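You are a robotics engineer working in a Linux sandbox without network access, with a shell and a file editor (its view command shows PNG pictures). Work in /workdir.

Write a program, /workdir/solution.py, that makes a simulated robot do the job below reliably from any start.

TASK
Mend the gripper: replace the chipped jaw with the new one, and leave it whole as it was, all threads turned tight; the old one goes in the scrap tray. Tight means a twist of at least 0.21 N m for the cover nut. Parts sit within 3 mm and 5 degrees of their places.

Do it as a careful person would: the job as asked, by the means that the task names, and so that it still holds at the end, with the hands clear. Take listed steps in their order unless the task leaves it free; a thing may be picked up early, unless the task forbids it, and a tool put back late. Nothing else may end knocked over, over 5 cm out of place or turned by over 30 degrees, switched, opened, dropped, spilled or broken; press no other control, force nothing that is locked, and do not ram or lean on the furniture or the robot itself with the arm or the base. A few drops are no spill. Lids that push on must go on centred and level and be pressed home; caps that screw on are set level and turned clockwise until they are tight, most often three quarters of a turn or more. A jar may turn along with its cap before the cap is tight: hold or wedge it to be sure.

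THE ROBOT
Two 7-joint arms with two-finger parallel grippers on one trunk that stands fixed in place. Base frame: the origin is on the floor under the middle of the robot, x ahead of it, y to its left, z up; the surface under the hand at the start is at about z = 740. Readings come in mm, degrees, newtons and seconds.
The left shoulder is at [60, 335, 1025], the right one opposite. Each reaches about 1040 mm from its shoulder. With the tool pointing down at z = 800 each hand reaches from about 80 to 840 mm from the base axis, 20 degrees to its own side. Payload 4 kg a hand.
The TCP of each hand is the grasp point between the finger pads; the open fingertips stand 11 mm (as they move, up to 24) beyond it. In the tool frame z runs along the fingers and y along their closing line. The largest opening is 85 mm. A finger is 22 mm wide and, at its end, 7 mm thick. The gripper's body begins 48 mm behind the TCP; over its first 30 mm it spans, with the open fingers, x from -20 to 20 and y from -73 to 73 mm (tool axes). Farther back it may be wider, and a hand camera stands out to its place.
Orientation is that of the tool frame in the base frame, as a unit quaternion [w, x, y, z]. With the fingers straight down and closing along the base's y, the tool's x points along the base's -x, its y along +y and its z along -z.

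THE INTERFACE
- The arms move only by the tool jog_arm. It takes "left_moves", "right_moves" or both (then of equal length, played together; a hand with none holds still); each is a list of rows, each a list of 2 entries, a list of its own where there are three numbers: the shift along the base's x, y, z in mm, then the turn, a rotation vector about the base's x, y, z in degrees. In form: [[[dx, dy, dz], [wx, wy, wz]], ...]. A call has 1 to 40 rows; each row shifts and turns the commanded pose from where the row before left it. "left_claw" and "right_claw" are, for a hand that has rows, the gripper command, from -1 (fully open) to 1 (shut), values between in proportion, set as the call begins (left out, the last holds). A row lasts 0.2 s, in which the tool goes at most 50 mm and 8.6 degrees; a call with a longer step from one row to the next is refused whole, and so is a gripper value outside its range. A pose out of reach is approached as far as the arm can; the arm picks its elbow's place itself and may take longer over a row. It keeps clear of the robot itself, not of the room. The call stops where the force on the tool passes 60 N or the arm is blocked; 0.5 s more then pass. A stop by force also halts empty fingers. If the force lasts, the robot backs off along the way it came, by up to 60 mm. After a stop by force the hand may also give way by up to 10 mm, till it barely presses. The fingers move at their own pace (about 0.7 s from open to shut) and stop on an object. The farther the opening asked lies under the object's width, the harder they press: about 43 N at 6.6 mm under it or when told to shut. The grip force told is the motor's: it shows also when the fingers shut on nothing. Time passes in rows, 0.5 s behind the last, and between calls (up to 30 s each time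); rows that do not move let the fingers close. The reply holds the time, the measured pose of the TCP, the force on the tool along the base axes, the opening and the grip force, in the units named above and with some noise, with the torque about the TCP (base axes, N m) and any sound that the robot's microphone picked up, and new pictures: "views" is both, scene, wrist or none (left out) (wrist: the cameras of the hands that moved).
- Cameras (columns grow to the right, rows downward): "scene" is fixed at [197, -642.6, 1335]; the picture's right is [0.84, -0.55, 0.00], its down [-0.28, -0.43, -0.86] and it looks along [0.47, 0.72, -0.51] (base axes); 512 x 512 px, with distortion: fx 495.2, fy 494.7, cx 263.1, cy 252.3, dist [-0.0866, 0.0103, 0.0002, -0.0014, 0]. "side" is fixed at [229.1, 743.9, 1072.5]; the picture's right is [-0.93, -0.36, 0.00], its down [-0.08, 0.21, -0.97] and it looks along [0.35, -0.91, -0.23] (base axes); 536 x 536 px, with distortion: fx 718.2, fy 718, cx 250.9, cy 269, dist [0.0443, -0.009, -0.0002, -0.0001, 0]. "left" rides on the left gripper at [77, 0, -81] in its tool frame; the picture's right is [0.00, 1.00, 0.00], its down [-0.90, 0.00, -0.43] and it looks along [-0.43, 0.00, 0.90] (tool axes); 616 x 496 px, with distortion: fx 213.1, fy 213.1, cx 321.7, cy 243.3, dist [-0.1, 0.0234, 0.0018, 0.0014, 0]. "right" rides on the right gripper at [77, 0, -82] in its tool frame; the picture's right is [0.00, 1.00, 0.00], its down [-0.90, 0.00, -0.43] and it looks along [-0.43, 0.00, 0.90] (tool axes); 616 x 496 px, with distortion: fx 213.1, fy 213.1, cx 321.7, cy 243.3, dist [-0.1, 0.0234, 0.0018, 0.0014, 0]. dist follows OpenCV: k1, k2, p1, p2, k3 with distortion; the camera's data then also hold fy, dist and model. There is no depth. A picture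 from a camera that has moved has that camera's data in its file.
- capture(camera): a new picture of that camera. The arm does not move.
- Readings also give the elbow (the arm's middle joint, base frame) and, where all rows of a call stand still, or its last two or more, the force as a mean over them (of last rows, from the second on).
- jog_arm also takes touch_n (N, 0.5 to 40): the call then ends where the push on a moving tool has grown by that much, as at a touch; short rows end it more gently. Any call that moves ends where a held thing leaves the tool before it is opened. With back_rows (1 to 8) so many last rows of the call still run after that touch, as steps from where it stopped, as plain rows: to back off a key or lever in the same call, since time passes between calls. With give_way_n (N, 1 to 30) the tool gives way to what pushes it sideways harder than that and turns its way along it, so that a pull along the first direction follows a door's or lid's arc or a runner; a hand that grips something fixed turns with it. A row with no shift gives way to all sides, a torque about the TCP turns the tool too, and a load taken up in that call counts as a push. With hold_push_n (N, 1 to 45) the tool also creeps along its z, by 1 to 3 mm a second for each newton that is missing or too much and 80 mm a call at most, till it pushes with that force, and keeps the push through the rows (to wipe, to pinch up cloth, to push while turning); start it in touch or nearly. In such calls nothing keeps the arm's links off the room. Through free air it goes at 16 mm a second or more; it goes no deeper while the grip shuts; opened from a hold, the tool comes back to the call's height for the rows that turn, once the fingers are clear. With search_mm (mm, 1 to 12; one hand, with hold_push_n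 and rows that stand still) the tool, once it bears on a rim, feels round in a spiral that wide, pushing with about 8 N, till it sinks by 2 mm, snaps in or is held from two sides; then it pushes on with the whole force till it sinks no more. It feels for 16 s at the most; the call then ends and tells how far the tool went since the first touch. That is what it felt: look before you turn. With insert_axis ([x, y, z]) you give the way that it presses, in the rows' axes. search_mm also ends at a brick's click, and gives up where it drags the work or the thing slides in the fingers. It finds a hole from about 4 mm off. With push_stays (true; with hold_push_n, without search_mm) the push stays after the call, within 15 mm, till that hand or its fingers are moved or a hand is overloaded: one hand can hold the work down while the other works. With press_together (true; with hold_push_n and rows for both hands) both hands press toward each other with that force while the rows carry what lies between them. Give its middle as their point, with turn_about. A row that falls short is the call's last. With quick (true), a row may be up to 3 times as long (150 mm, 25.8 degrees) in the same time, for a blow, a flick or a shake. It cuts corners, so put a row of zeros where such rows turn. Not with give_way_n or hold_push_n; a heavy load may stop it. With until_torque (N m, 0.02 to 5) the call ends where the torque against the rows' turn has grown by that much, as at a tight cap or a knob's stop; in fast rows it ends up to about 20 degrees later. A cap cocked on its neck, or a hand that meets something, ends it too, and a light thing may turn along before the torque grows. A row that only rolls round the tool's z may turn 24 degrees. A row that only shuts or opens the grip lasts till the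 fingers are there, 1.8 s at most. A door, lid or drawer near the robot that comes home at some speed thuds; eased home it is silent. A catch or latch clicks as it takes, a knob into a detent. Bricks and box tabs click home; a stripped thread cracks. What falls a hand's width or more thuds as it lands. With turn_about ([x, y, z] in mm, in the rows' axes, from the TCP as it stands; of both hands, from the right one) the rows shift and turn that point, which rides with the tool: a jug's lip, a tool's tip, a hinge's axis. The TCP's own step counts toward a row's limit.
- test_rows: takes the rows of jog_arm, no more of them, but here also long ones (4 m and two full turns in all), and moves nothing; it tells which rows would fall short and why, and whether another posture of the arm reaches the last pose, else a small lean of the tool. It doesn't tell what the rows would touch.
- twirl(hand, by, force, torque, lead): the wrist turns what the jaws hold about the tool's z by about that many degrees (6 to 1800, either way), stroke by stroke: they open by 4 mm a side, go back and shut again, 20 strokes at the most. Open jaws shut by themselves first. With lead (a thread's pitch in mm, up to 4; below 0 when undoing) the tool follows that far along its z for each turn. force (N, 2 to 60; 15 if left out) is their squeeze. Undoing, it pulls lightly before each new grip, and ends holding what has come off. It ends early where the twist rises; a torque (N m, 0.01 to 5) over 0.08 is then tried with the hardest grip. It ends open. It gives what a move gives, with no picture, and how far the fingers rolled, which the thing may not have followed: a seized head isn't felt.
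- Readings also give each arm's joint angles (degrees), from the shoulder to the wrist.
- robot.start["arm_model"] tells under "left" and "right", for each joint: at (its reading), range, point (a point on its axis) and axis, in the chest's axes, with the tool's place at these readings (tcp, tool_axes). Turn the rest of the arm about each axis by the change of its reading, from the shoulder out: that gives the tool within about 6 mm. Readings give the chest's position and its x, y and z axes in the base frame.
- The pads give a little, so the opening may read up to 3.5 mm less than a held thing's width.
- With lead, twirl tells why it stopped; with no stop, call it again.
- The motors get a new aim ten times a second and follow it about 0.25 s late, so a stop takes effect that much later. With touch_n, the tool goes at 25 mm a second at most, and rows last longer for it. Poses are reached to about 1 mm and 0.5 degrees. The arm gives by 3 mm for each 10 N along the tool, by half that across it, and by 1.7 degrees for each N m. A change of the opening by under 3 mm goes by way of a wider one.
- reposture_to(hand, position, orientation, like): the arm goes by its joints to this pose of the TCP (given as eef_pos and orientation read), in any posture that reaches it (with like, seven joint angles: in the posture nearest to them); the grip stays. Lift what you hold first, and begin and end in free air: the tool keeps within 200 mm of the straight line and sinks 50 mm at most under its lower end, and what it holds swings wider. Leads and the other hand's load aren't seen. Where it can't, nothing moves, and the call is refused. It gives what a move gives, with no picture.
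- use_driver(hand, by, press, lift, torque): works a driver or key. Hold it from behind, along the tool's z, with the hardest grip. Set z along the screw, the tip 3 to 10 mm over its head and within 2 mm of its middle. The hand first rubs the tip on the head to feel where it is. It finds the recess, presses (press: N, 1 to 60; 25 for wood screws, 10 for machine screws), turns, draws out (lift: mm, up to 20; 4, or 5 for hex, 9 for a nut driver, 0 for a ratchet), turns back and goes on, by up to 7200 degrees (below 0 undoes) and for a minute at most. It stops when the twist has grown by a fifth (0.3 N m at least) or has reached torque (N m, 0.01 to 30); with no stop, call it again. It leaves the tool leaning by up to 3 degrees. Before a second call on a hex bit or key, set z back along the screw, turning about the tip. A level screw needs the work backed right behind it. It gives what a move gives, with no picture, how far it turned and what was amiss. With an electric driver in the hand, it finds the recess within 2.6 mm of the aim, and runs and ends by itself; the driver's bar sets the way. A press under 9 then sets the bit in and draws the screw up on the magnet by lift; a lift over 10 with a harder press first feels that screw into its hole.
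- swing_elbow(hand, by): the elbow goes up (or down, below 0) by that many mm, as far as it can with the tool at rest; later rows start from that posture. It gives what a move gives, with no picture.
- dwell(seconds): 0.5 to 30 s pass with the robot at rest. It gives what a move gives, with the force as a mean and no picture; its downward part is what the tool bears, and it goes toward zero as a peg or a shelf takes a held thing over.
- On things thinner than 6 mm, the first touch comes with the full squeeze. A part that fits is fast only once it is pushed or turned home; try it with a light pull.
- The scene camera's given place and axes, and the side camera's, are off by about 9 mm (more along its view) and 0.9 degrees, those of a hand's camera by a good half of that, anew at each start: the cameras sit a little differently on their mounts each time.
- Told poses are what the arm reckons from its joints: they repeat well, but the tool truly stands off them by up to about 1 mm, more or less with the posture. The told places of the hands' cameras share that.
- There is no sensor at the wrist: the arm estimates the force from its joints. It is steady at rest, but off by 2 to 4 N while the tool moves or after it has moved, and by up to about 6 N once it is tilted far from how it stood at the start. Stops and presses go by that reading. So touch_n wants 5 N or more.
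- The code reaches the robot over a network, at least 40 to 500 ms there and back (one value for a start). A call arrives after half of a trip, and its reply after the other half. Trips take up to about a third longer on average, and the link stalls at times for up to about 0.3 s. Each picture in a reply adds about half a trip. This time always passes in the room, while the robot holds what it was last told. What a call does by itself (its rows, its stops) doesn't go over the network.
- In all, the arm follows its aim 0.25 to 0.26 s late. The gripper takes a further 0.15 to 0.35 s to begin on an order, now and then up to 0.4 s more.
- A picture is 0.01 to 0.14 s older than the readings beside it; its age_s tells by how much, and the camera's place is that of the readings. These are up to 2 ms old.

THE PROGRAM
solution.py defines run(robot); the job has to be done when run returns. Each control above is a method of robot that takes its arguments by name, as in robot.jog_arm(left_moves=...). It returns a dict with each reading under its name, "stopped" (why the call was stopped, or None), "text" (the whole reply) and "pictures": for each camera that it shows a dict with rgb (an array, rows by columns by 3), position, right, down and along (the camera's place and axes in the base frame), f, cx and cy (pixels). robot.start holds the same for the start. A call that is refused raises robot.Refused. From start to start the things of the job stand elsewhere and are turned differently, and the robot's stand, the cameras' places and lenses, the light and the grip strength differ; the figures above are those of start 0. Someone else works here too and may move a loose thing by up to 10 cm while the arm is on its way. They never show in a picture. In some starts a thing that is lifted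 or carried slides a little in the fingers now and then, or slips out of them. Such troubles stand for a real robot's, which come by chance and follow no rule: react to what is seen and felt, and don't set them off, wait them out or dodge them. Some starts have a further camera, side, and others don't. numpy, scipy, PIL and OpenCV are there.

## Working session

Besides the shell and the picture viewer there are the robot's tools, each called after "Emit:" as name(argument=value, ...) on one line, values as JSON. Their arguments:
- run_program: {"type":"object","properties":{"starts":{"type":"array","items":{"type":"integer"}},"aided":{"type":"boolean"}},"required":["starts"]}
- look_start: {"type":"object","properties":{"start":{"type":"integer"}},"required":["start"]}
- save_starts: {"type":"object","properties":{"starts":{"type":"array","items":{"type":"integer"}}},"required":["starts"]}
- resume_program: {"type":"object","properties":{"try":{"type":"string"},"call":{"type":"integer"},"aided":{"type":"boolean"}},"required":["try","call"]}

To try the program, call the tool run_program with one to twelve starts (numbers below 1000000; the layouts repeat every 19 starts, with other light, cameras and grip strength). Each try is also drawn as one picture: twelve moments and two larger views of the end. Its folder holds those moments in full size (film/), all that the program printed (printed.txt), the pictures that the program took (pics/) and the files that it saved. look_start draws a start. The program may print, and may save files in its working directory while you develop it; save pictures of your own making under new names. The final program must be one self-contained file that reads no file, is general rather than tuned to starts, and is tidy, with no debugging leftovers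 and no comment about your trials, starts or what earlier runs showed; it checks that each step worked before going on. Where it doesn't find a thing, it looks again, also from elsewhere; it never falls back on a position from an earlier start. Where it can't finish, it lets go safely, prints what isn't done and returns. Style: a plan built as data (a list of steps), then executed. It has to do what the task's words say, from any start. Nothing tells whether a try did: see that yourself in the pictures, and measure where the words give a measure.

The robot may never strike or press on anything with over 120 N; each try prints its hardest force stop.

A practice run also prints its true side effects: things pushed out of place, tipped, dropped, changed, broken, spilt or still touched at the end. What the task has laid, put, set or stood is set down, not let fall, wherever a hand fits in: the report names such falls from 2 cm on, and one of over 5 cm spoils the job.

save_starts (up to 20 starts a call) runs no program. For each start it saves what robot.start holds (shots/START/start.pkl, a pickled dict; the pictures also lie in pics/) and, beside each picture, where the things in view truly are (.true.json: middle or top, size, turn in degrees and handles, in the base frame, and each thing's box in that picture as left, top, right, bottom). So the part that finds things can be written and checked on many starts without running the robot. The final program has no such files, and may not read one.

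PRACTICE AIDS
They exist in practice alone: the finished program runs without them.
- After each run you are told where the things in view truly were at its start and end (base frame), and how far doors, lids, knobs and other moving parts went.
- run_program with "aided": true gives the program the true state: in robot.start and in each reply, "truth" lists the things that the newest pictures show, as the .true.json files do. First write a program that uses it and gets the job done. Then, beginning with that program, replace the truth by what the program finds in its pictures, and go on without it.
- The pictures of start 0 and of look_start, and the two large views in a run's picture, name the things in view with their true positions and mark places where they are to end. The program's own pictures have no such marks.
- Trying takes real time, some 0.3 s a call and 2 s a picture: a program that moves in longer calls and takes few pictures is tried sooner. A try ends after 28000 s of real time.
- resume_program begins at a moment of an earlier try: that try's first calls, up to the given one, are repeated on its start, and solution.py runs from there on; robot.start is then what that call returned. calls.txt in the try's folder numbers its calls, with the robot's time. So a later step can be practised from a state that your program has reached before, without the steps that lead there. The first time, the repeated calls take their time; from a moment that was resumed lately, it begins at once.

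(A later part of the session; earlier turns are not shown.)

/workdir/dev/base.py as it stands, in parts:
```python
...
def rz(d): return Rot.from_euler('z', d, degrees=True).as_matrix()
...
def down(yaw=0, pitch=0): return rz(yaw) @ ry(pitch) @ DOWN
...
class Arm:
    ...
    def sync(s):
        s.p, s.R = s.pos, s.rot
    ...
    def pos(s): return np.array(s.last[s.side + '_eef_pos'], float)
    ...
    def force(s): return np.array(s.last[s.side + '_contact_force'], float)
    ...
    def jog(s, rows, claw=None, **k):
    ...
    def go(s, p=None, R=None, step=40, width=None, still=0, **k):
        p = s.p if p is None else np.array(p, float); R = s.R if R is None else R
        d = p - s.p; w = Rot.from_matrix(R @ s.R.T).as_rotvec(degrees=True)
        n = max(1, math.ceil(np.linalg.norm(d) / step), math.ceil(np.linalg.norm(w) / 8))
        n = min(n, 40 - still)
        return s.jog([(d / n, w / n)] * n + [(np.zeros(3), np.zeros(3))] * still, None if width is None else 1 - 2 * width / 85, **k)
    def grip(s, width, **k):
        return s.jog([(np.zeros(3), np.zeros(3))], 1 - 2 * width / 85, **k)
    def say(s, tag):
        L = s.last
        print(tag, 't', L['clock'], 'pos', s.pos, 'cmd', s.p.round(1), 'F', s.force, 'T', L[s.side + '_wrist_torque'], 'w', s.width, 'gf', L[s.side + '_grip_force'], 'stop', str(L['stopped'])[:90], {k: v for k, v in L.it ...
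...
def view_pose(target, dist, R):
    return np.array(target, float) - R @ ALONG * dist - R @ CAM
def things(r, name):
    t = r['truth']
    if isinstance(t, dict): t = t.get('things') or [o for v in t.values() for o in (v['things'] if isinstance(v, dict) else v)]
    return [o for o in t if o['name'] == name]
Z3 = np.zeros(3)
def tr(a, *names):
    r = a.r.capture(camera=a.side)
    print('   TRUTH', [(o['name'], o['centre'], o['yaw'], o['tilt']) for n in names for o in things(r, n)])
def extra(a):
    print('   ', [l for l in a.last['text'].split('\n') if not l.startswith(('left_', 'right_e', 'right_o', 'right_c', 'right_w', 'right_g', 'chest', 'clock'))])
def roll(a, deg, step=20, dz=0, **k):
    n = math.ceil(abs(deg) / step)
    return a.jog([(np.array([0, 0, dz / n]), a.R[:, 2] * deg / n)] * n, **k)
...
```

View /workdir/my/b.png

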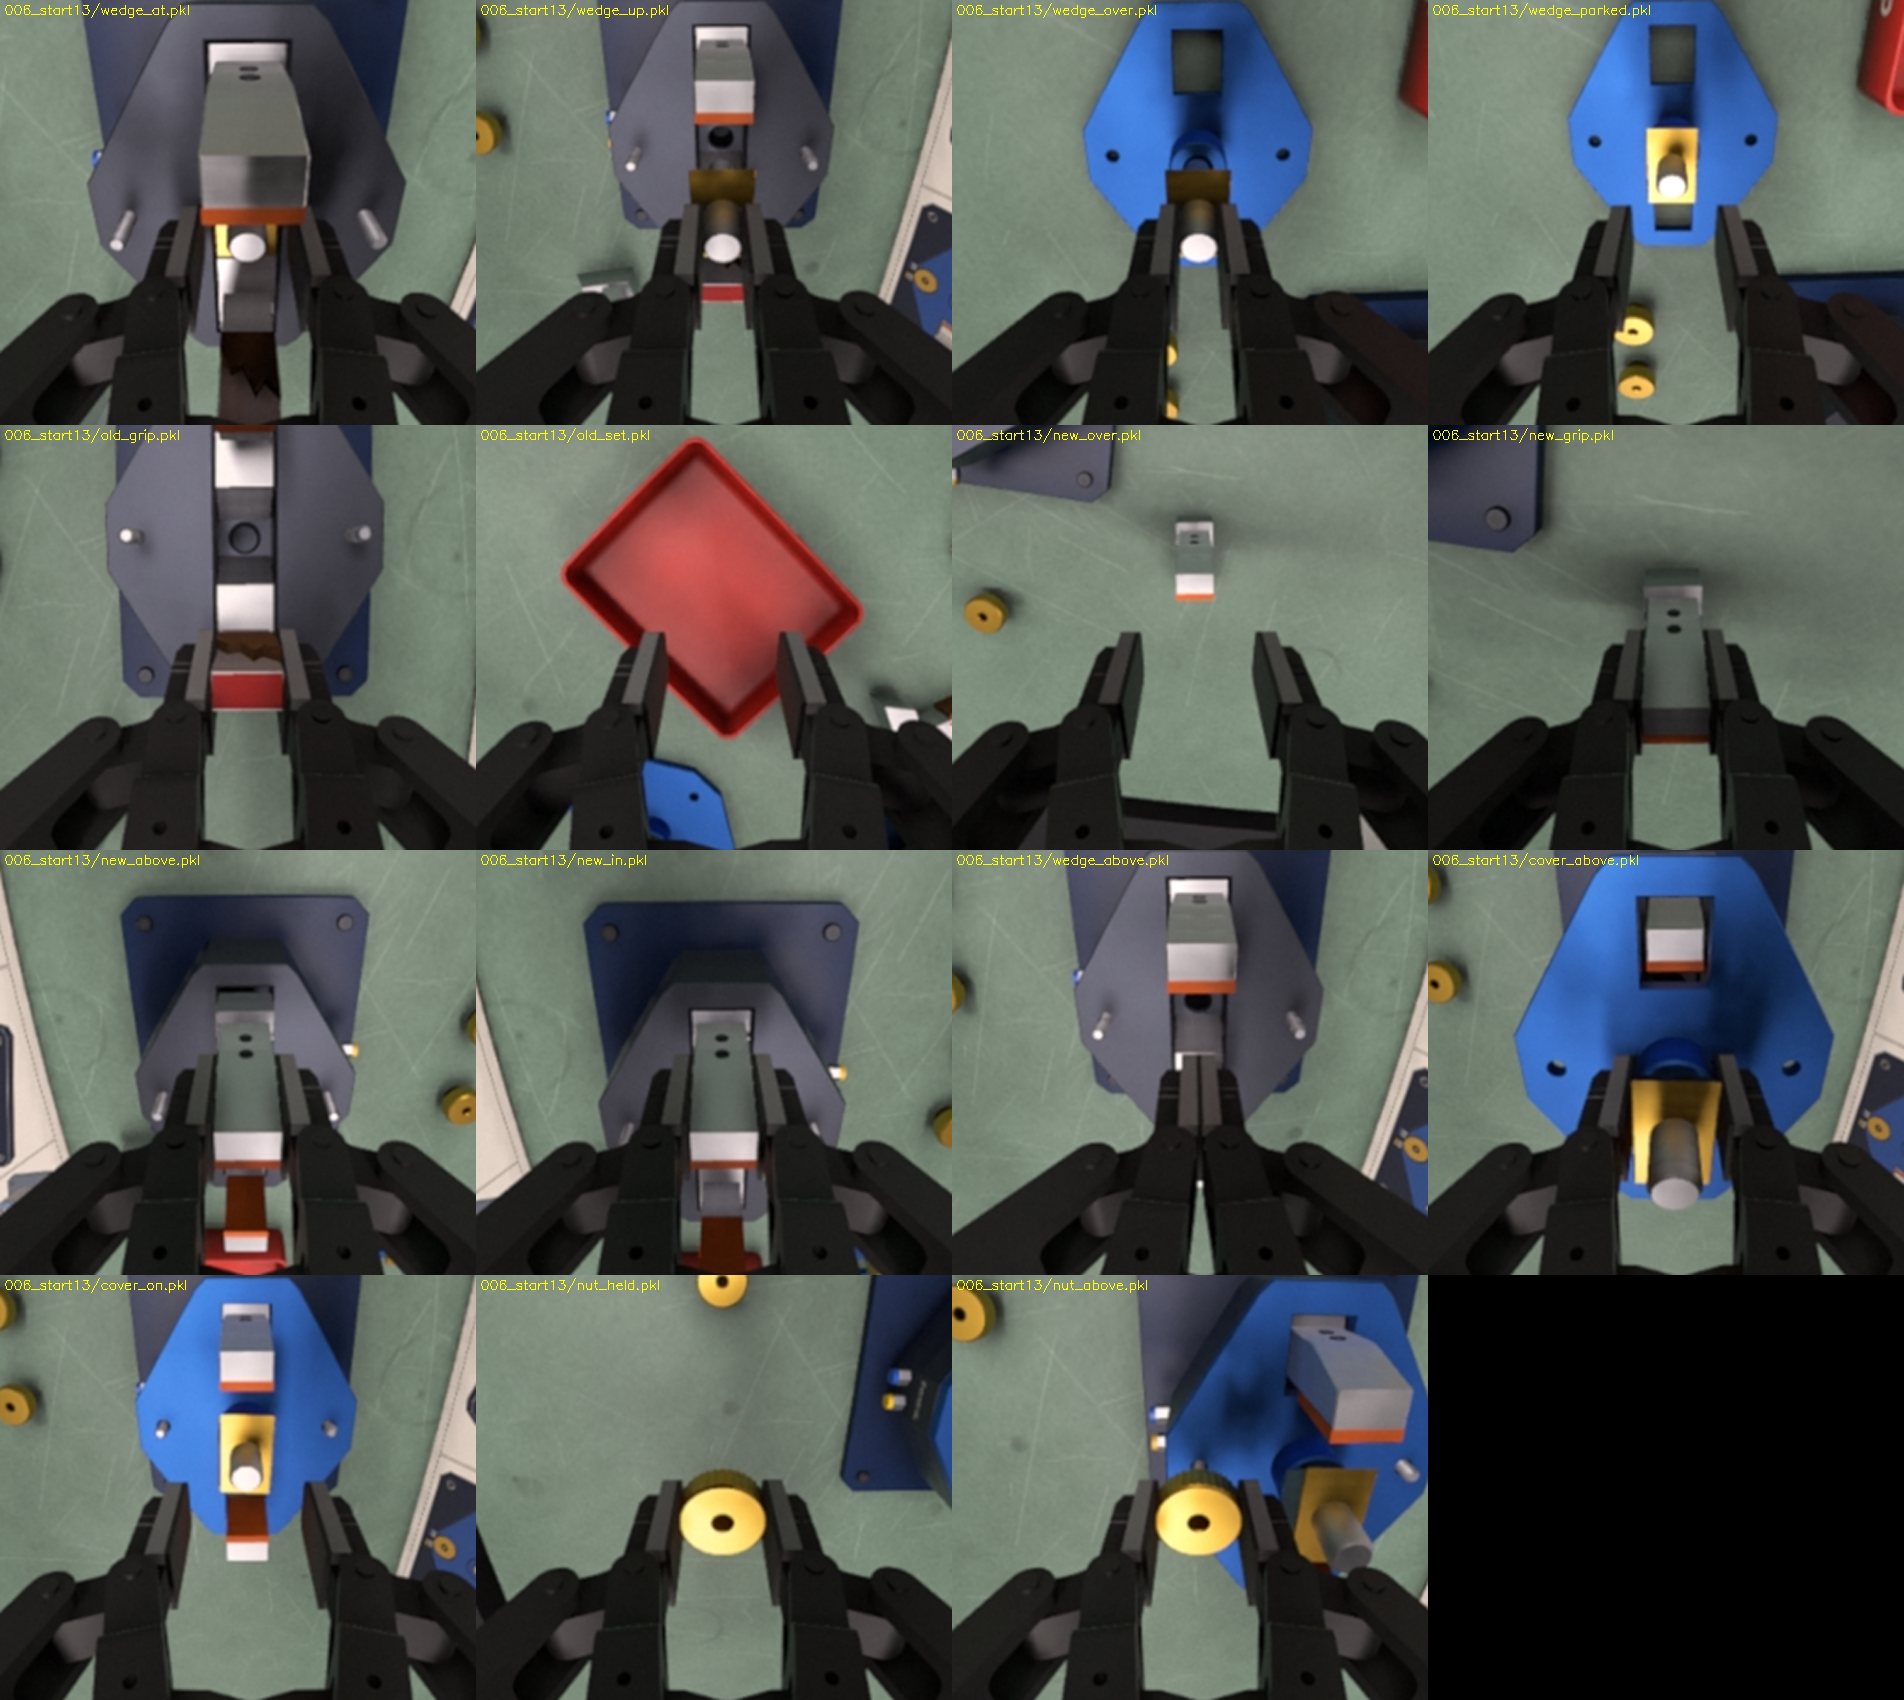

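```bash
cd /workdir; awk '$2>766 && $2<781 || $2>825 && $2<836' runs/006_start13/calls.txt
```

```text
141 767.4 s jog_arm
142 767.6 s capture
143 771.1 s jog_arm
144 771.4 s capture
145 772.6 s jog_arm
146 775.4 s jog_arm
147 777.1 s jog_arm
148 780.0 s jog_arm
187 825.4 s jog_arm
188 826.4 s jog_arm
189 828.3 s jog_arm
190 830.4 s jog_arm
191 831.8 s jog_arm
192 833.9 s jog_arm
193 835.0 s jog_arm
```

```bash
cd /workdir; tail -1 runs/006_start13/calls.txt; cat dev/base.py - > solution.py <<'E'
def run(robot):
    a = Arm(robot, 'right')
    def s(t):
        L = a.last
        print(t, L['clock'], a.pos, 'j7', L['right_joint angles'][6], 'F', a.force, 'Tz', L['right_wrist_torque'][2], 'w', a.width, str(L['stopped'])[:110], [l for l in L['text'].split('\n') if 'sound' in l or 'mean' in l or 'hear' in l])
    xy = a.pos[:2]
    z = a.pos[2] - 1.0
    a.go([*xy, z])
    roll(a, 120, dz=-.33, until_torque=.3); s('in'); tr(a, 'cover nut'); z -= .33
    for i in range(10):
        a.grip(37); s('open'); roll(a, -150, step=23); a.go([*xy, z], down(-60)); s('back'); a.grip(0); s('shut')
        roll(a, 240, dz=-.667, until_torque=.3); s('in'); z -= .667
        if i in (0, 4) or a.last['stopped']: tr(a, 'cover nut')
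        if a.last['stopped']: break
        a.grip(37); roll(a, -90, step=23)
    extra(a)
    for j in range(2):
        for i in range(4):
            a.last = robot.dwell(seconds=1); s('dwell')
        a.grip(37); s('open')
        for i in range(4):
            a.last = robot.dwell(seconds=1); s('dwell')
        roll(a, -30); a.grip(0); s('shut')
        for i in range(10):
            roll(a, 2); s('step')
        tr(a, 'cover nut')
    print(a.last['text'])
    a.grip(37); roll(a, -60)
    a.last = robot.twirl(hand='right', by=90, force=40, torque=.35, lead=1); s('twirl'); extra(a); tr(a, 'cover nut')
    a.last = robot.twirl(hand='right', by=90, force=40, torque=.9, lead=1); s('twirl'); extra(a); tr(a, 'cover nut')
E
```

```text
241 892.0 s capture
```

Emit:
resume_program(try="006_start13", call=241, aided=true)

```text
start 13: the program ran to its end; ended at 1103 s after 125 calls; force stops 0; side effects: none; picture: runs/007_start13/film.png
truly, at the start (base frame, mm): gripper jaw middle [590.0, -15.0, 829.0], turned 90.0 degrees; new jaw middle [489.0, -208.0, 777.0], turned 10.0 degrees; drive wedge middle [590.0, -50.0, 802.0], turned -90.0 degrees; gripper cover middle [590.0, -50.0, 824.0], turned -90.0 degrees; cover nut middle [546.0, -50.0, 830.0], turned -90.0 degrees; cover nut middle [634.0, -50.0, 830.0], turned -90.0 degrees; chipped jaw middle [590.0, -85.0, 829.0], turned -90.0 degrees; scrap top [610.0, 250.0, 744.0], turned -90.0 degrees; scrap tray middle [610.0, 250.0, 757.0], turned -90.0 degrees; leaflet middle [838.0, -57.0, 873.0], turned -92.0 degrees
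truly, at the end (base frame, mm): gripper jaw middle [590.0, -19.0, 829.0], turned 90.0 degrees; new jaw middle [590.0, -86.0, 829.0], turned -90.0 degrees; drive wedge middle [591.0, -49.0, 846.0], turned -95.0 degrees; gripper cover middle [590.0, -50.0, 824.0], turned -90.0 degrees; cover nut middle [419.0, -60.0, 750.0], turned -90.0 degrees; cover nut middle [421.0, 9.0, 750.0], turned -90.0 degrees; chipped jaw middle [612.0, 250.0, 781.0], turned -135.0 degrees; scrap top [610.0, 250.0, 744.0], turned -90.0 degrees; leaflet middle [838.0, -57.0, 873.0], turned -92.0 degrees; scrap tray middle [610.0, 250.0, 757.0], turned -90.0 degrees
45.9 F [0.2 0.  1.5] Tz 0.0 w 0.0 None []
step 1088.2 [546.2 -45.2 876.7] j7 -47.7 F [0.2 0.  1.1] Tz -0.01 w 0.0 None []
step 1089.1 [546.  -45.1 876.3] j7 -49.5 F [ 0.7 -0.4  0.3] Tz -0.07 w 0.0 None []
step 1090.1 [546.1 -45.3 876.2] j7 -50.9 F [ 0.6  0.2 -0.2] Tz -0.17 w 0.0 None []
step 1091.0 [546.2 -45.4 876.3] j7 -52.6 F [ 0.3  0.4 -0.1] Tz -0.07 w 0.0 None []
step 1091.9 [546.2 -45.  875.7] j7 -54.6 F [0.1 0.1 0.2] Tz -0.02 w 0.0 None []
step 1092.9 [546.1 -45.  875.7] j7 -56.0 F [-0.1 -0.4  0.7] Tz -0.15 w 0.0 None []
step 1093.8 [546.2 -45.  875.7] j7 -57.7 F [ 0.2 -0.6  1.2] Tz -0.17 w 0.0 None []
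   TRUTH [('cover nut', [419.0, -60.0, 750.0], -90.0, 0), ('cover nut', [421.0, 9.0, 750.0], -90.0, 0)]
clock: 1093.8
left_eef_pos: [399.6, 399.4, 1100.0]
left_orientation: [0.0, 0.0, 1.0, 0.0]
left_contact_force: [-3.4, 0.8, 0.7]
left_wrist_torque: [-0.18, -0.69, -0.06]
left_grip_width: 85.1
left_grip_force: 0.0
left_joint angles: [-69.4, 15.3, -73.6, 90.2, 14.7, 85.5, 175.3]
left_elbow: [88.1, 431.9, 1431.9]
right_eef_pos: [546.2, -45.0, 875.7]
right_orientation: [0.001, 0.996, -0.086, -0.002]
right_contact_force: [0.2, -0.6, 1.2]
right_wrist_torque: [0.16, -0.07, -0.17]
right_grip_width: 0.0
right_grip_force: 26.7
right_joint angles: [14.2, 47.2, -31.6, 74.0, 25.0, 65.9, -57.7]
right_elbow: [359.0, -260.9, 1312.9]
right joints allow a turn about the tool's z of: [170.0, -260.0]
chest position: [0.1, -0.0, 1024.7]
chest axes: [[1.0, 0.0, 0.0], [0.0, 1.0, 0.0], [0.0, 0.0, 1.0]]
twirl 1100.0 [546.2 -45.8 875.9] j7 -17.9 F [ 0.   0.5 -0.2] Tz -0.14 w 0.0 the jaws are shut, and hold nothing ['left_mean force: [-3.66, 0.19, 1.1]', 'right_mean force: [0.08, 0.47, -0.27]']
    ['right_mean force: [0.08, 0.47, -0.27]', 'right_joint angles: [0.5, 62.7, -71.9, 73.7, 58.4, 82.1, -17.9]', 'fingers rolled: 0.0', 'strokes: 0', 'stopped: the jaws are shut, and hold nothing']
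   TRUTH [('cover nut', [419.0, -60.0, 750.0], -90.0, 0), ('cover nut', [421.0, 9.0, 750.0], -90.0, 0)]
twirl 1102.6 [546.2 -45.8 875.9] j7 -17.9 F [ 0.   0.4 -0.3] Tz -0.08 w 0.0 the jaws are shut, and hold nothing ['left_mean force: [-3.61, 0.11, 1.01]', 'right_mean force: [0.02, 0.39, -0.25]']
    ['right_mean force: [0.02, 0.39, -0.25]', 'right_joint angles: [0.5, 62.7, -71.9, 73.7, 58.4, 82.1, -17.9]', 'fingers rolled: 0.0', 'strokes: 0', 'stopped: the jaws are shut, and hold nothing']
   TRUTH [('cover nut', [419.0, -60.0, 750.0], -90.0, 0), ('cover nut', [421.0, 9.0, 750.0], -90.0, 0)]
```

```bash
cd /workdir; r=$(ls -d runs/* | tail -1); echo $r; sed "s/'//g; s/\.0\b//g; s/stop None {}//; s/\[right_mean force.*//; s/None//" $r/printed.txt | grep -v '^left\|^chest' | head -100
```

```text
runs/007_start13
in 900.2 [545.9 -45.7 887.9] j7 -21.9 F [ 0.4  0.4 -0.5] Tz -0.07 w 0  []
   TRUTH [(cover nut, [419, -60, 750], -90, 0), (cover nut, [421, 9, 750], -90, 0)]
open 902.1 [545.8 -45.5 888. ] j7 -21.8 F [ 0.2  0.6 -0.1] Tz -0.14 w 37  [left_mean force: [-2.26, 0.73, 0.49], right_mean force: [0.11, 0.72, -0.25]]
back 905.8 [546.2 -45.3 887.8] j7 70.2 F [-0.9  0.3  0.7] Tz 0.01 w 37  []
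shut 907.1 [546.3 -45.3 888.2] j7 70.2 F [-1.1  0.6  0.7] Tz -0.01 w 0  [left_mean force: [-2.89, 1.47, -0.21], right_mean force: [-1.06, 0.59, 0.77]]
in 911.2 [546.5 -45.4 887. ] j7 -116.2 F [0.2 0.1 0.5] Tz -0.15 w 0  []
   TRUTH [(cover nut, [419, -60, 750], -90, 0), (cover nut, [421, 9, 750], -90, 0)]
open 916 [546.  -45.5 886.8] j7 -61.2 F [-1.1 -0.7 -0.4] Tz -0.21 w 37  [left_mean force: [-3.97, 0.65, 1.64], right_mean force: [-1.08, -0.7, -0.37]]
back 919.8 [546.7 -45.3 886.5] j7 56.5 F [0.2 0.  0. ] Tz -0.01 w 37  [left_mean force: [-3.04, 0.59, 1.17], right_mean force: [0.07, -0.06, -0.03]]
shut 921.3 [546.7 -45.3 886.5] j7 56.4 F [ 0.1  0.  -0.2] Tz -0.03 w 0  [left_mean force: [-3.03, 0.63, 1.08], right_mean force: [0.15, -0.04, -0.15]]
in 925.3 [546.4 -45.  885.5] j7 -119 F [ 0.3  0.9 -0.5] Tz -0.19 w 0  []
open 929.8 [546.2 -44.9 885.6] j7 -64.7 F [-0.7  1.4  0.7] Tz -0.03 w 37  [left_mean force: [-2.4, -0.03, 1.19], right_mean force: [-0.65, 1.52, 0.61]]
back 933.7 [546.3 -45.5 886. ] j7 49.9 F [-0.4  0.1 -0.1] Tz -0.09 w 37  [left_mean force: [-2.66, -0.76, 0.45], right_mean force: [-0.37, 0.07, -0.06]]
shut 935.2 [546.3 -45.5 886. ] j7 49.9 F [-0.3  0.2 -0.2] Tz -0.14 w 0  [left_mean force: [-2.68, -0.72, 0.19], right_mean force: [-0.23, 0.18, -0.2]]
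in 939 [547.  -45.  883.9] j7 -112.1 F [-0.2  0.   0.3] Tz -0.04 w 0  []
open 943.4 [546.2 -45.  884.5] j7 -54 F [ 0.3 -0.5  0.4] Tz -0.07 w 37  [left_mean force: [-1.77, -0.11, 1.11], right_mean force: [0.22, -0.27, 0.4]]
back 947.1 [546.5 -45.1 884.4] j7 56 F [-0.2 -0.1  1.2] Tz -0.3 w 37  [left_mean force: [-2.01, 0.06, 0.21], right_mean force: [-0.16, 0.09, 1.17]]
shut 948.6 [546.5 -45.  884.4] j7 56 F [-0.2  0.1  1.3] Tz -0.3 w 0  [left_mean force: [-2.02, 0, 0.1], right_mean force: [-0.27, 0, 1.26]]
in 952.6 [546.  -44.7 883. ] j7 -118.6 F [-0.6 -0.3 -0.7] Tz -0.13 w 0  []
open 957.3 [546.8 -45.4 883.5] j7 -63.4 F [-0.6 -0.5  0.8] Tz -0.18 w 37  [left_mean force: [-3.08, 0.13, 1.63], right_mean force: [-0.68, -0.56, 0.86]]
back 961.2 [546.4 -45.  883. ] j7 51.1 F [-0.5  0.8  0.8] Tz -0.05 w 37  [left_mean force: [-2.47, -0.02, 0.45], right_mean force: [-0.48, 0.71, 0.78]]
shut 962.7 [546.4 -45.  883.1] j7 51.1 F [-0.5  0.8  0.8] Tz 0 w 0  [left_mean force: [-2.24, 0.02, 0.2], right_mean force: [-0.56, 0.83, 0.78]]
in 966.5 [546.7 -44.8 882.5] j7 -111.8 F [0.2 0.5 0.4] Tz -0.11 w 0  []
   TRUTH [(cover nut, [419, -60, 750], -90, 0), (cover nut, [421, 9, 750], -90, 0)]
open 971.3 [546.5 -45.5 882.3] j7 -53.9 F [-0.5  0.6  0.2] Tz -0.07 w 37  [left_mean force: [-1.97, 0.34, 1.48], right_mean force: [-0.54, 0.54, 0.19]]
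back 975.2 [546.3 -44.6 882.1] j7 58 F [0.6 0.8 0.4] Tz -0.17 w 37  [left_mean force: [-3.08, 0.53, 2.57], right_mean force: [0.53, 0.72, 0.48]]
shut 976.8 [546.3 -44.6 882.2] j7 58 F [0.6 0.7 0.3] Tz -0.18 w 0  [left_mean force: [-3, 0.53, 2.41], right_mean force: [0.62, 0.72, 0.24]]
in 980.8 [546.3 -45.5 880.7] j7 -117.6 F [ 0.   0.3 -0.2] Tz -0.07 w 0  []
open 984.8 [546.7 -45.4 881. ] j7 -62.9 F [-0.4  0.1  0.2] Tz -0.28 w 37  [left_mean force: [-2.04, 0.27, 1.35], right_mean force: [-0.41, 0.08, 0.3]]
back 988.7 [546.3 -45.6 880.3] j7 52.4 F [-0.7 -0.7 -0.3] Tz -0.2 w 37  [left_mean force: [-2.33, -0.32, 0.77], right_mean force: [-0.64, -0.76, -0.3]]
shut 990.1 [546.3 -45.6 880.4] j7 52.4 F [-0.7 -0.8 -0.3] Tz -0.16 w 0  [left_mean force: [-2.23, -0.21, 0.81], right_mean force: [-0.71, -0.78, -0.28]]
in 993.9 [545.8 -44.7 879.5] j7 -113.3 F [ 0.3 -0.1  0. ] Tz -0.02 w 0  []
open 998.4 [546.3 -45.3 879.5] j7 -56.8 F [-0.6  0.3  0.3] Tz -0.12 w 37  [left_mean force: [-2.95, -0.73, 0.68], right_mean force: [-0.56, 0.25, 0.43]]
back 1002.2 [546.5 -45.2 879.1] j7 55.8 F [-0.5 -0.3 -0.1] Tz 0.07 w 37  [left_mean force: [-2.05, -1.2, 0.32], right_mean force: [-0.51, -0.23, -0.11]]
shut 1003.9 [546.5 -45.2 879.1] j7 55.8 F [-0.4 -0.4 -0.2] Tz -0.01 w 0  [left_mean force: [-2.13, -1.14, 0.26], right_mean force: [-0.45, -0.3, -0.16]]
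in 1007.9 [546.6 -45.  877.9] j7 -119.7 F [0.8 0.  0.7] Tz -0.18 w 0  []
open 1012.2 [546.5 -45.1 878.2] j7 -65.8 F [-0.2  1.2 -0.7] Tz -0.17 w 37  [left_mean force: [-1.64, -0.21, -0.33], right_mean force: [-0.2, 1.29, -0.67]]
back 1016.2 [546.7 -45.1 878.4] j7 58.9 F [-0.3 -0.1  0.9] Tz -0.06 w 37  [left_mean force: [-1.89, 0.42, 0.59], right_mean force: [-0.31, 0.01, 0.95]]
shut 1017.7 [546.7 -45.1 878.5] j7 58.9 F [-0.3  0.   0.9] Tz -0.09 w 0  [left_mean force: [-1.97, 0.5, 0.42], right_mean force: [-0.34, -0.09, 0.87]]
in 1021.7 [546.4 -44.9 877.6] j7 -117.1 F [ 0.4 -0.8 -0.2] Tz -0.1 w 0  []
open 1026.1 [546.5 -45.3 877.1] j7 -62.2 F [-1.1  0.  -0.5] Tz -0.11 w 37  [left_mean force: [-2.45, 0.56, 0.79], right_mean force: [-0.95, 0.02, -0.52]]
back 1030 [546.4 -45.  877.1] j7 51.6 F [ 1.7 -0.2  1.1] Tz -0.1 w 37  [left_mean force: [-3.59, 0.28, -0.08], right_mean force: [1.62, -0.13, 1.05]]
shut 1031.5 [546.4 -45.2 877.1] j7 52.1 F [1.2 0.1 0.9] Tz 0.01 w 0  [left_mean force: [-3.58, 0.27, -0.26], right_mean force: [1.33, -0.05, 0.91]]
in 1035.3 [546.  -45.2 876.6] j7 -114.2 F [0.8 0.7 0.6] Tz -0.25 w 0  []
    [right_joint angles: [32.4, 42.8, 4.1, 75.1, -3.2, 62.3, -58], "right joints allow a turn about the tools z of: [150, -270]"]
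dwell 1040.4 [546.2 -45.2 875.8] j7 -58 F [ 0.3 -0.4 -0.4] Tz 0.03 w 37  [left_mean force: [-2.74, -0.39, 0.71], right_mean force: [0.42, -0.35, -0.52]]
dwell 1042.2 [546.2 -45.2 875.8] j7 -58 F [ 0.4 -0.5 -0.5] Tz 0 w 37  [left_mean force: [-2.72, -0.47, 0.72], right_mean force: [0.37, -0.44, -0.46]]
dwell 1043.9 [546.2 -45.2 875.8] j7 -58 F [ 0.6 -0.6 -0.6] Tz -0.02 w 37  [left_mean force: [-2.66, -0.38, 0.31], right_mean force: [0.54, -0.49, -0.53]]
dwell 1045.7 [546.2 -45.3 875.8] j7 -58 F [ 0.7 -0.7 -0.5] Tz -0.06 w 37  [left_mean force: [-2.57, -0.24, 0.11], right_mean force: [0.61, -0.56, -0.52]]
open 1046.6 [546.2 -45.2 875.8] j7 -58 F [ 0.6 -0.6 -0.3] Tz -0.04 w 37  [left_mean force: [-2.39, -0.29, -0.17], right_mean force: [0.64, -0.6, -0.36]]
dwell 1048.3 [546.2 -45.3 875.8] j7 -58 F [ 0.7 -0.6 -0.3] Tz -0.11 w 37  [left_mean force: [-2.23, -0.47, -0.12], right_mean force: [0.67, -0.53, -0.29]]
dwell 1050 [546.2 -45.3 875.8] j7 -58 F [ 0.7 -0.6 -0.1] Tz -0.1 w 37  [left_mean force: [-2.35, -0.39, -0.09], right_mean force: [0.66, -0.54, -0.22]]
dwell 1051.8 [546.2 -45.3 875.8] j7 -58 F [ 0.6 -0.5 -0.1] Tz -0.09 w 37  [left_mean force: [-2.55, -0.26, 0.07], right_mean force: [0.68, -0.55, -0.18]]
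dwell 1053.5 [546.2 -45.2 875.8] j7 -58 F [ 0.6 -0.5  0. ] Tz -0.12 w 37  [left_mean force: [-2.51, -0.32, 0.14], right_mean force: [0.66, -0.47, -0.1]]
shut 1056.4 [546.  -45.4 876. ] j7 -40.9 F [1.4 0.7 0.8] Tz -0.13 w 0  [left_mean force: [-2.71, -0.21, 0.05], right_mean force: [1.35, 0.67, 0.61]]
step 1057.3 [546.  -45.6 875.9] j7 -42.5 F [1.1 0.6 0.9] Tz -0.26 w 0  []
step 1058.2 [546.2 -45.8 875.9] j7 -44.4 F [0.8 0.1 0.9] Tz -0.14 w 0  []
step 1059.2 [545.8 -45.  875.9] j7 -46 F [0.2 0.3 0.8] Tz -0.07 w 0  []
step 1060.1 [546.  -45.5 875.9] j7 -47.6 F [ 0.1 -0.1  0.7] Tz -0.03 w 0  []
step 1061.1 [546.1 -45.6 875.8] j7 -49.6 F [ 0.1 -0.1  0.4] Tz -0.03 w 0  []
step 1062 [545.7 -44.6 875.8] j7 -51.2 F [ 0.4 -0.6  0.6] Tz -0.19 w 0  []
step 1062.9 [546.1 -45.5 876. ] j7 -52.9 F [-0.2 -0.4  0.8] Tz -0.09 w 0  []
step 1063.9 [546.1 -45.6 876. ] j7 -54.5 F [ 0.1 -0.6  1. ] Tz -0.08 w 0  []
step 1064.8 [546.1 -45.6 876. ] j7 -56 F [ 0.1 -0.8  1.4] Tz -0.03 w 0  []
step 1065.8 [546.2 -45.7 876. ] j7 -58.1 F [ 0.1 -0.4  1.3] Tz -0.05 w 0  []
   TRUTH [(cover nut, [419, -60, 750], -90, 0), (cover nut, [421, 9, 750], -90, 0)]
dwell 1067.9 [546.2 -45.8 876. ] j7 -58 F [ 0.4 -0.5  1.2] Tz -0.08 w 0  [left_mean force: [-2.78, -0.44, 0.66], right_mean force: [0.32, -0.45, 1.2]]
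dwell 1069.6 [546.2 -45.8 876. ] j7 -58 F [ 0.6 -0.5  1.2] Tz -0.02 w 0  [left_mean force: [-2.99, -0.54, 0.58], right_mean force: [0.55, -0.52, 1.18]]
dwell 1071.3 [546.2 -45.8 876. ] j7 -58 F [ 0.5 -0.5  1.1] Tz 0 w 0  [left_mean force: [-2.76, -0.52, 0.62], right_mean force: [0.5, -0.52, 1.15]]
dwell 1073.1 [546.2 -45.8 876. ] j7 -58 F [ 0.6 -0.3  1.1] Tz 0.01 w 0  [left_mean force: [-2.8, -0.67, 0.35], right_mean force: [0.56, -0.38, 1.12]]
open 1074.8 [546.2 -45.8 876. ] j7 -58 F [ 0.5 -0.1  1.3] Tz 0.02 w 37  [left_mean force: [-2.76, -0.6, 0.3], right_mean force: [0.52, -0.18, 1.27]]
dwell 1076.6 [546.2 -45.8 876. ] j7 -58 F [ 0.6 -0.1  1.3] Tz -0.07 w 37  [left_mean force: [-2.55, -0.38, 0.5], right_mean force: [0.55, -0.12, 1.29]]
dwell 1078.3 [546.2 -45.8 876. ] j7 -58 F [ 0.5 -0.1  1.2] Tz -0.16 w 37  [left_mean force: [-2.65, -0.33, 0.48], right_mean force: [0.62, -0.08, 1.27]]
dwell 1080.1 [546.2 -45.8 876. ] j7 -58 F [ 0.5 -0.1  1.1] Tz -0.16 w 37  [left_mean force: [-2.83, -0.11, 0.67], right_mean force: [0.51, -0.12, 1.18]]
dwell 1081.8 [546.2 -45.8 876. ] j7 -58 F [ 0.4 -0.3  1.1] Tz -0.16 w 37  [left_mean force: [-2.89, 0, 0.65], right_mean force: [0.49, -0.15, 1.1]]
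shut 1084.5 [546.3 -45.  875.7] j7 -40.8 F [-0.3 -1.3  0.7] Tz -0.04 w 0  [left_mean force: [-3.24, -0.28, 0.73], right_mean force: [-0.25, -1.35, 0.64]]
SHORT []
step 1085.4 [546.4 -44.8 875.2] j7 -42.4 F [-0.8 -0.7  0.7] Tz 0.05 w 0  []
step 1086.3 [546.3 -44.5 876.8] j7 -44.4 F [-0.3 -0.8  1.4] Tz -0.1 w 0  []
step 1087.3 [546.  -44.9 875.6] j7 -45.9 F [0.2 0.  1.5] Tz 0 w 0  []
step 1088.2 [546.2 -45.2 876.7] j7 -47.7 F [0.2 0.  1.1] Tz -0.01 w 0  []
step 1089.1 [546.  -45.1 876.3] j7 -49.5 F [ 0.7 -0.4  0.3] Tz -0.07 w 0  []
step 1090.1 [546.1 -45.3 876.2] j7 -50.9 F [ 0.6  0.2 -0.2] Tz -0.17 w 0  []
step 1091 [546.2 -45.4 876.3] j7 -52.6 F [ 0.3  0.4 -0.1] Tz -0.07 w 0  []
step 1091.9 [546.2 -45.  875.7] j7 -54.6 F [0.1 0.1 0.2] Tz -0.02 w 0  []
step 1092.9 [546.1 -45.  875.7] j7 -56 F [-0.1 -0.4  0.7] Tz -0.15 w 0  []
step 1093.8 [546.2 -45.  875.7] j7 -57.7 F [ 0.2 -0.6  1.2] Tz -0.17 w 0  []
   TRUTH [(cover nut, [419, -60, 750], -90, 0), (cover nut, [421, 9, 750], -90, 0)]
clock: 1093.8
right_eef_pos: [546.2, -45, 875.7]
right_orientation: [0.001, 0.996, -0.086, -0.002]
right_contact_force: [0.2, -0.6, 1.2]
right_wrist_torque: [0.16, -0.07, -0.17]
right_grip_width: 0
right_grip_force: 26.7
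right_joint angles: [14.2, 47.2, -31.6, 74, 25, 65.9, -57.7]
right_elbow: [359, -260.9, 1312.9]
right joints allow a turn about the tools z of: [170, -260]
twirl 1100 [546.2 -45.8 875.9] j7 -17.9 F [ 0.   0.5 -0.2] Tz -0.14 w 0 the jaws are shut, and hold nothing [left_mean force: [-3.66, 0.19, 1.1], right_mean force: [0.08, 0.47, -0.27]]
    
```

```bash
cd /workdir
cat > dev/rec.py <<'E'
class Rec:
    """Development proxy: logs every call."""
    def __init__(s, robot):
        s._r = robot; s.start = robot.start; s.Refused = robot.Refused; s.n = 0; s.tag = ''
        s._f = open('log.pkl', 'wb'); s._put('start', {}, robot.start)
    def _put(s, name, k, r):
        import pickle
        r = dict(r); r['pictures'] = list(r.get('pictures') or {})
        pickle.dump((s.n, s.tag, name, k, r), s._f); s._f.flush()
    def __getattr__(s, name):
        f = getattr(s._r, name)
        def call(**k):
            r = f(**k); s.n += 1; s._put(name, k, r); return r
        return call
E
cat dev/base.py dev/rec.py - > solution.py <<'E'
class Lost(Exception): pass
def run(robot):
    import sys
    out = sys.stdout; sys.stdout = open('log.txt', 'w', buffering=1)
    try: job(Rec(robot))
    except Lost as e: print('LOST', e); print('LOST', e, file=out)
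    finally: sys.stdout = out
def job(robot):
    a = Arm(robot, 'right'); l = Arm(robot, 'left')
    T = {}
    def look(tag):
        robot.tag = tag; r = robot.capture(camera='right'); robot.tag = ''
        T['r'] = r
        print('LOOK', tag, robot.n, a.pos, [(o['name'], o['centre'], o['yaw'], o['tilt']) for o in r['truth'] if o['name'] not in ('scrap', 'leaflet')])
    def where(name, near):
        o = min(things(T['r'], name), key=lambda o: np.linalg.norm(np.array(o['centre'][:2]) - near[:2]))
        return np.array(o['centre']), o['yaw'], o['tilt']
    def held(tag):
        if a.last['stopped']: a.say('STOPPED ' + tag)
        if a.width < 5 or a.last['right_grip_force'] < 5:
            a.say('EMPTY ' + tag); extra(a); look('lost'); p = a.pos
            a.go([p[0], p[1], max(p[2], 930)], width=85); look('lost'); a.go(R=down(-45)); look('lost'); a.go(R=down(-150)); look('lost'); robot.capture(camera='scene')
            raise Lost(tag)
    def at(p, z): return np.array([p[0], p[1], z], float)
    def carry(tag, p, R, z, zend):
        a.go(at(a.p, z), step=12); held(tag + ' lift'); look(tag + '_held')
        if abs(Rot.from_matrix(R @ a.R.T).magnitude()) > 1.2: a.go(at((p + a.p) / 2, z), down(-135), step=25); held(tag + ' carry')
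        a.go(at(p, z), R, step=25); held(tag + ' carry')
        a.go(at(p, zend), step=12); held(tag + ' lower'); look(tag + '_over')
    def put(tag, z, width, search=True):
        a.go(at(a.p, z - 5), step=3, touch_n=6); a.say(tag + ' put'); held(tag + ' put')
        if search and a.pos[2] > z + 2:
            a.jog([(Z3, Z3)] * 3, hold_push_n=8, search_mm=3); a.say('SEARCH ' + tag); extra(a)
        if width: a.grip(width); a.go(at(a.p, max(a.p[2] + 60, 0))); look(tag + '_put')
    def over(p, R, z, width):
        a.go(at(a.p, 930))
        if abs(Rot.from_matrix(R @ a.R.T).magnitude()) > 1.2: a.go(at((p + a.p) / 2, 930), down(-135))
        a.go(at(p, 930), R, width=width); a.go(at(p, z))
    def take(tag, p, z, R=None):
        a.go(at(p, a.p[2]), R); a.go(at(p, z), step=10); a.say(tag + ' at'); a.grip(0); a.say(tag + ' grip'); held(tag + ' grip')
    U = np.array(things(robot.start, 'gripper cover')[0]['centre'])
    J = np.array(things(robot.start, 'new jaw')[0]['centre'])
    tray = np.array(things(robot.start, 'scrap tray')[0]['centre'])
    l.go([380, 480, 1100], down(-40))
    a.go([480, U[1], 1050], down(0)); look('survey')
    for yaw, pitch, d in [(0, -20, 200), (0, 0, 185), (-90, 15, 195), (-90, 0, 185), (-180, 0, 185), (-270, 0, 185)]:
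        R = down(yaw, pitch); a.go(view_pose(at(U, 820), d, R), R); look('calib')
    a.go(R=down(-180))
    R = down(-90)
    spots = [np.array([x, y, 0.]) for x in range(340, 720, 10) for y in range(-480, 120, 10)]
    taken = [(U, 115), (J, 70), (tray, 100)]
    def spot(r):
        s = min((s for s in spots if s[0] + r < 720 and all(np.linalg.norm((s - c)[:2]) > r + q for c, q in taken)), key=lambda s: np.linalg.norm((s - U)[:2]) + .2 * np.linalg.norm(s[:2] - [60, -335]))
        taken.append((s, r)); return s
    pc = spot(85); pn = [spot(35), spot(35)]
    def s(t):
        L = a.last
        print(t, L['clock'], a.pos, 'j7', L['right_joint angles'][6], 'F', a.force, 'Tz', L['right_wrist_torque'][2], 'w', a.width, str(L['stopped'])[:110])
    for k, dx in enumerate((-44, 44)):
        n = U + [dx, 0, 0]
        over(n, R, 900, 37); look('nut_pre'); a.go(at(n, 849), step=10); roll(a, 160, 23)
        for i in range(12):
            z = 849 + i * 240 / 360
            a.go(at(n, min(z, 855)), down(-250)); a.grip(0); s('shut')
            roll(a, -240, 23, dz=2); s('out')
            if i >= 8:
                a.go(a.p + [0, 0, 5], step=2, touch_n=8); s('pull')
                if not a.last['stopped'] and a.force[2] > -4: break
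            a.grip(37); roll(a, 240, 23)
        else: raise Lost('nut stuck')
        a.go(at(a.p, 880), step=10); held('nut lift')
        carry('nut', pn[k], R, 900, 785); put('nut', 769, 40, False)
    over(U, R, 900, 42); look('cover_pre'); take('cover', U, 845); carry('cover', pc, R, 915, 785); put('cover', 773, 45, False)
    c, _, _ = where('gripper cover', pc)
    over(U, R, 900, 30); look('wedge_pre'); take('wedge', U, 838); carry('wedge', c, R, 940, 835)
    c, _, _ = where('gripper cover', pc); w, _, _ = where('drive wedge', pc); a.go(a.p + at(c - w, 0)); put('wedge', 810, 30)
    over(U + [0, -50, 0], down(-90, 25), 910, 40); look('old_pre'); take('old', U + [0, -50, 0], 856); carry('old', tray + [-18, -25, 0], down(-135, 25), 945, 825); put('old', 808, 40, False)
    a.go(at(a.p, 930)); a.go(at(U, 930), R); look('empty')
    a.go([480, U[1] - 50, 1030], down(0), width=85); look('survey')
    J, yaw, _ = where('new jaw', J)
    g = J + rz(yaw) @ [11, 0, 0]
    ty = min((y for y in yaw + np.arange(-720, 720, 180) if -225 < y < 0), key=lambda y: abs(y + 90)); flip = round((ty - yaw) / 180) % 2
    tilt = 15 if np.hypot(g[0] - 60, g[1] + 335) > 680 else 0
    over(g, down(ty, tilt), 890, 45); look('new_pre'); J, yaw2, _ = where('new jaw', J); ty += (yaw2 - yaw + 180) % 360 - 180; g = J + rz(yaw2) @ [11, 0, 0]
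    take('new', g, 805, down(ty, tilt)); carry('new', U + [0, -45, 0], down(-270 if flip else -90, tilt), 945, 885)
    j, _, _ = where('new jaw', U); a.go(a.p + at(U + [0, -34.5, 0] - j, 0)); put('new', 857, 40)
    over(pc, R, 870, 30); look('wedge_pre2'); w, yaw, _ = where('drive wedge', pc); take('wedge', w, 810, down(yaw)); carry('wedge', U, R, 940, 880)
    w, _, _ = where('drive wedge', U); a.go(a.p + at(U - w, 0)); put('wedge', 838, 30)
    over(pc, R, 850, 45); look('cover_pre2'); c, yaw, _ = where('gripper cover', pc); take('cover', c, 773, down(yaw)); carry('cover', U, R, 915, 906)
    c, _, _ = where('gripper cover', U); a.go(a.p + at(U - c, 0)); put('cover', 845, 42)
    for k, dx in enumerate((-44, 44)):
        n = U + [dx, 0, 0]
        over(pn[k], R, 850, 42); look('nut_pre2'); c, _, _ = where('cover nut', pn[k]); take('nut', c, 769); carry('nut', n, R, 900, 868)
        c, _, _ = where('cover nut', n); a.go(a.p + at(n - c, 0)); put('nut', 855, 0)
        z = a.pos[2] - 1; a.go(at(n, z)); roll(a, 160, 20, dz=-.44, until_torque=.35); s('in'); z -= .44
        for i in range(12):
            a.grip(37); roll(a, -120, 23); a.go(at(n, z), down(-10)); a.grip(0); s('shut')
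            roll(a, 240, 20, dz=-.667, until_torque=.35); s('in'); z -= .667
            if a.last['stopped']: break
        look('nut_tight'); a.grip(37); s('open'); a.go(at(n, 849), down(-100)); a.grip(0); s('shut')
        for i in range(5): roll(a, 3); s('step')
        look('nut_tight'); a.grip(37); s('open'); a.go(at(n, 849), down(-100))
        a.last = robot.twirl(hand='right', by=90, force=40, torque=.35 + .15 * k, lead=1); a.sync(); s('twirl'); extra(a)
        a.go(at(n, 900), R); look('nut_done')
    a.go(at(U, 950)); look('end')
E
```

```text
(no output)
```

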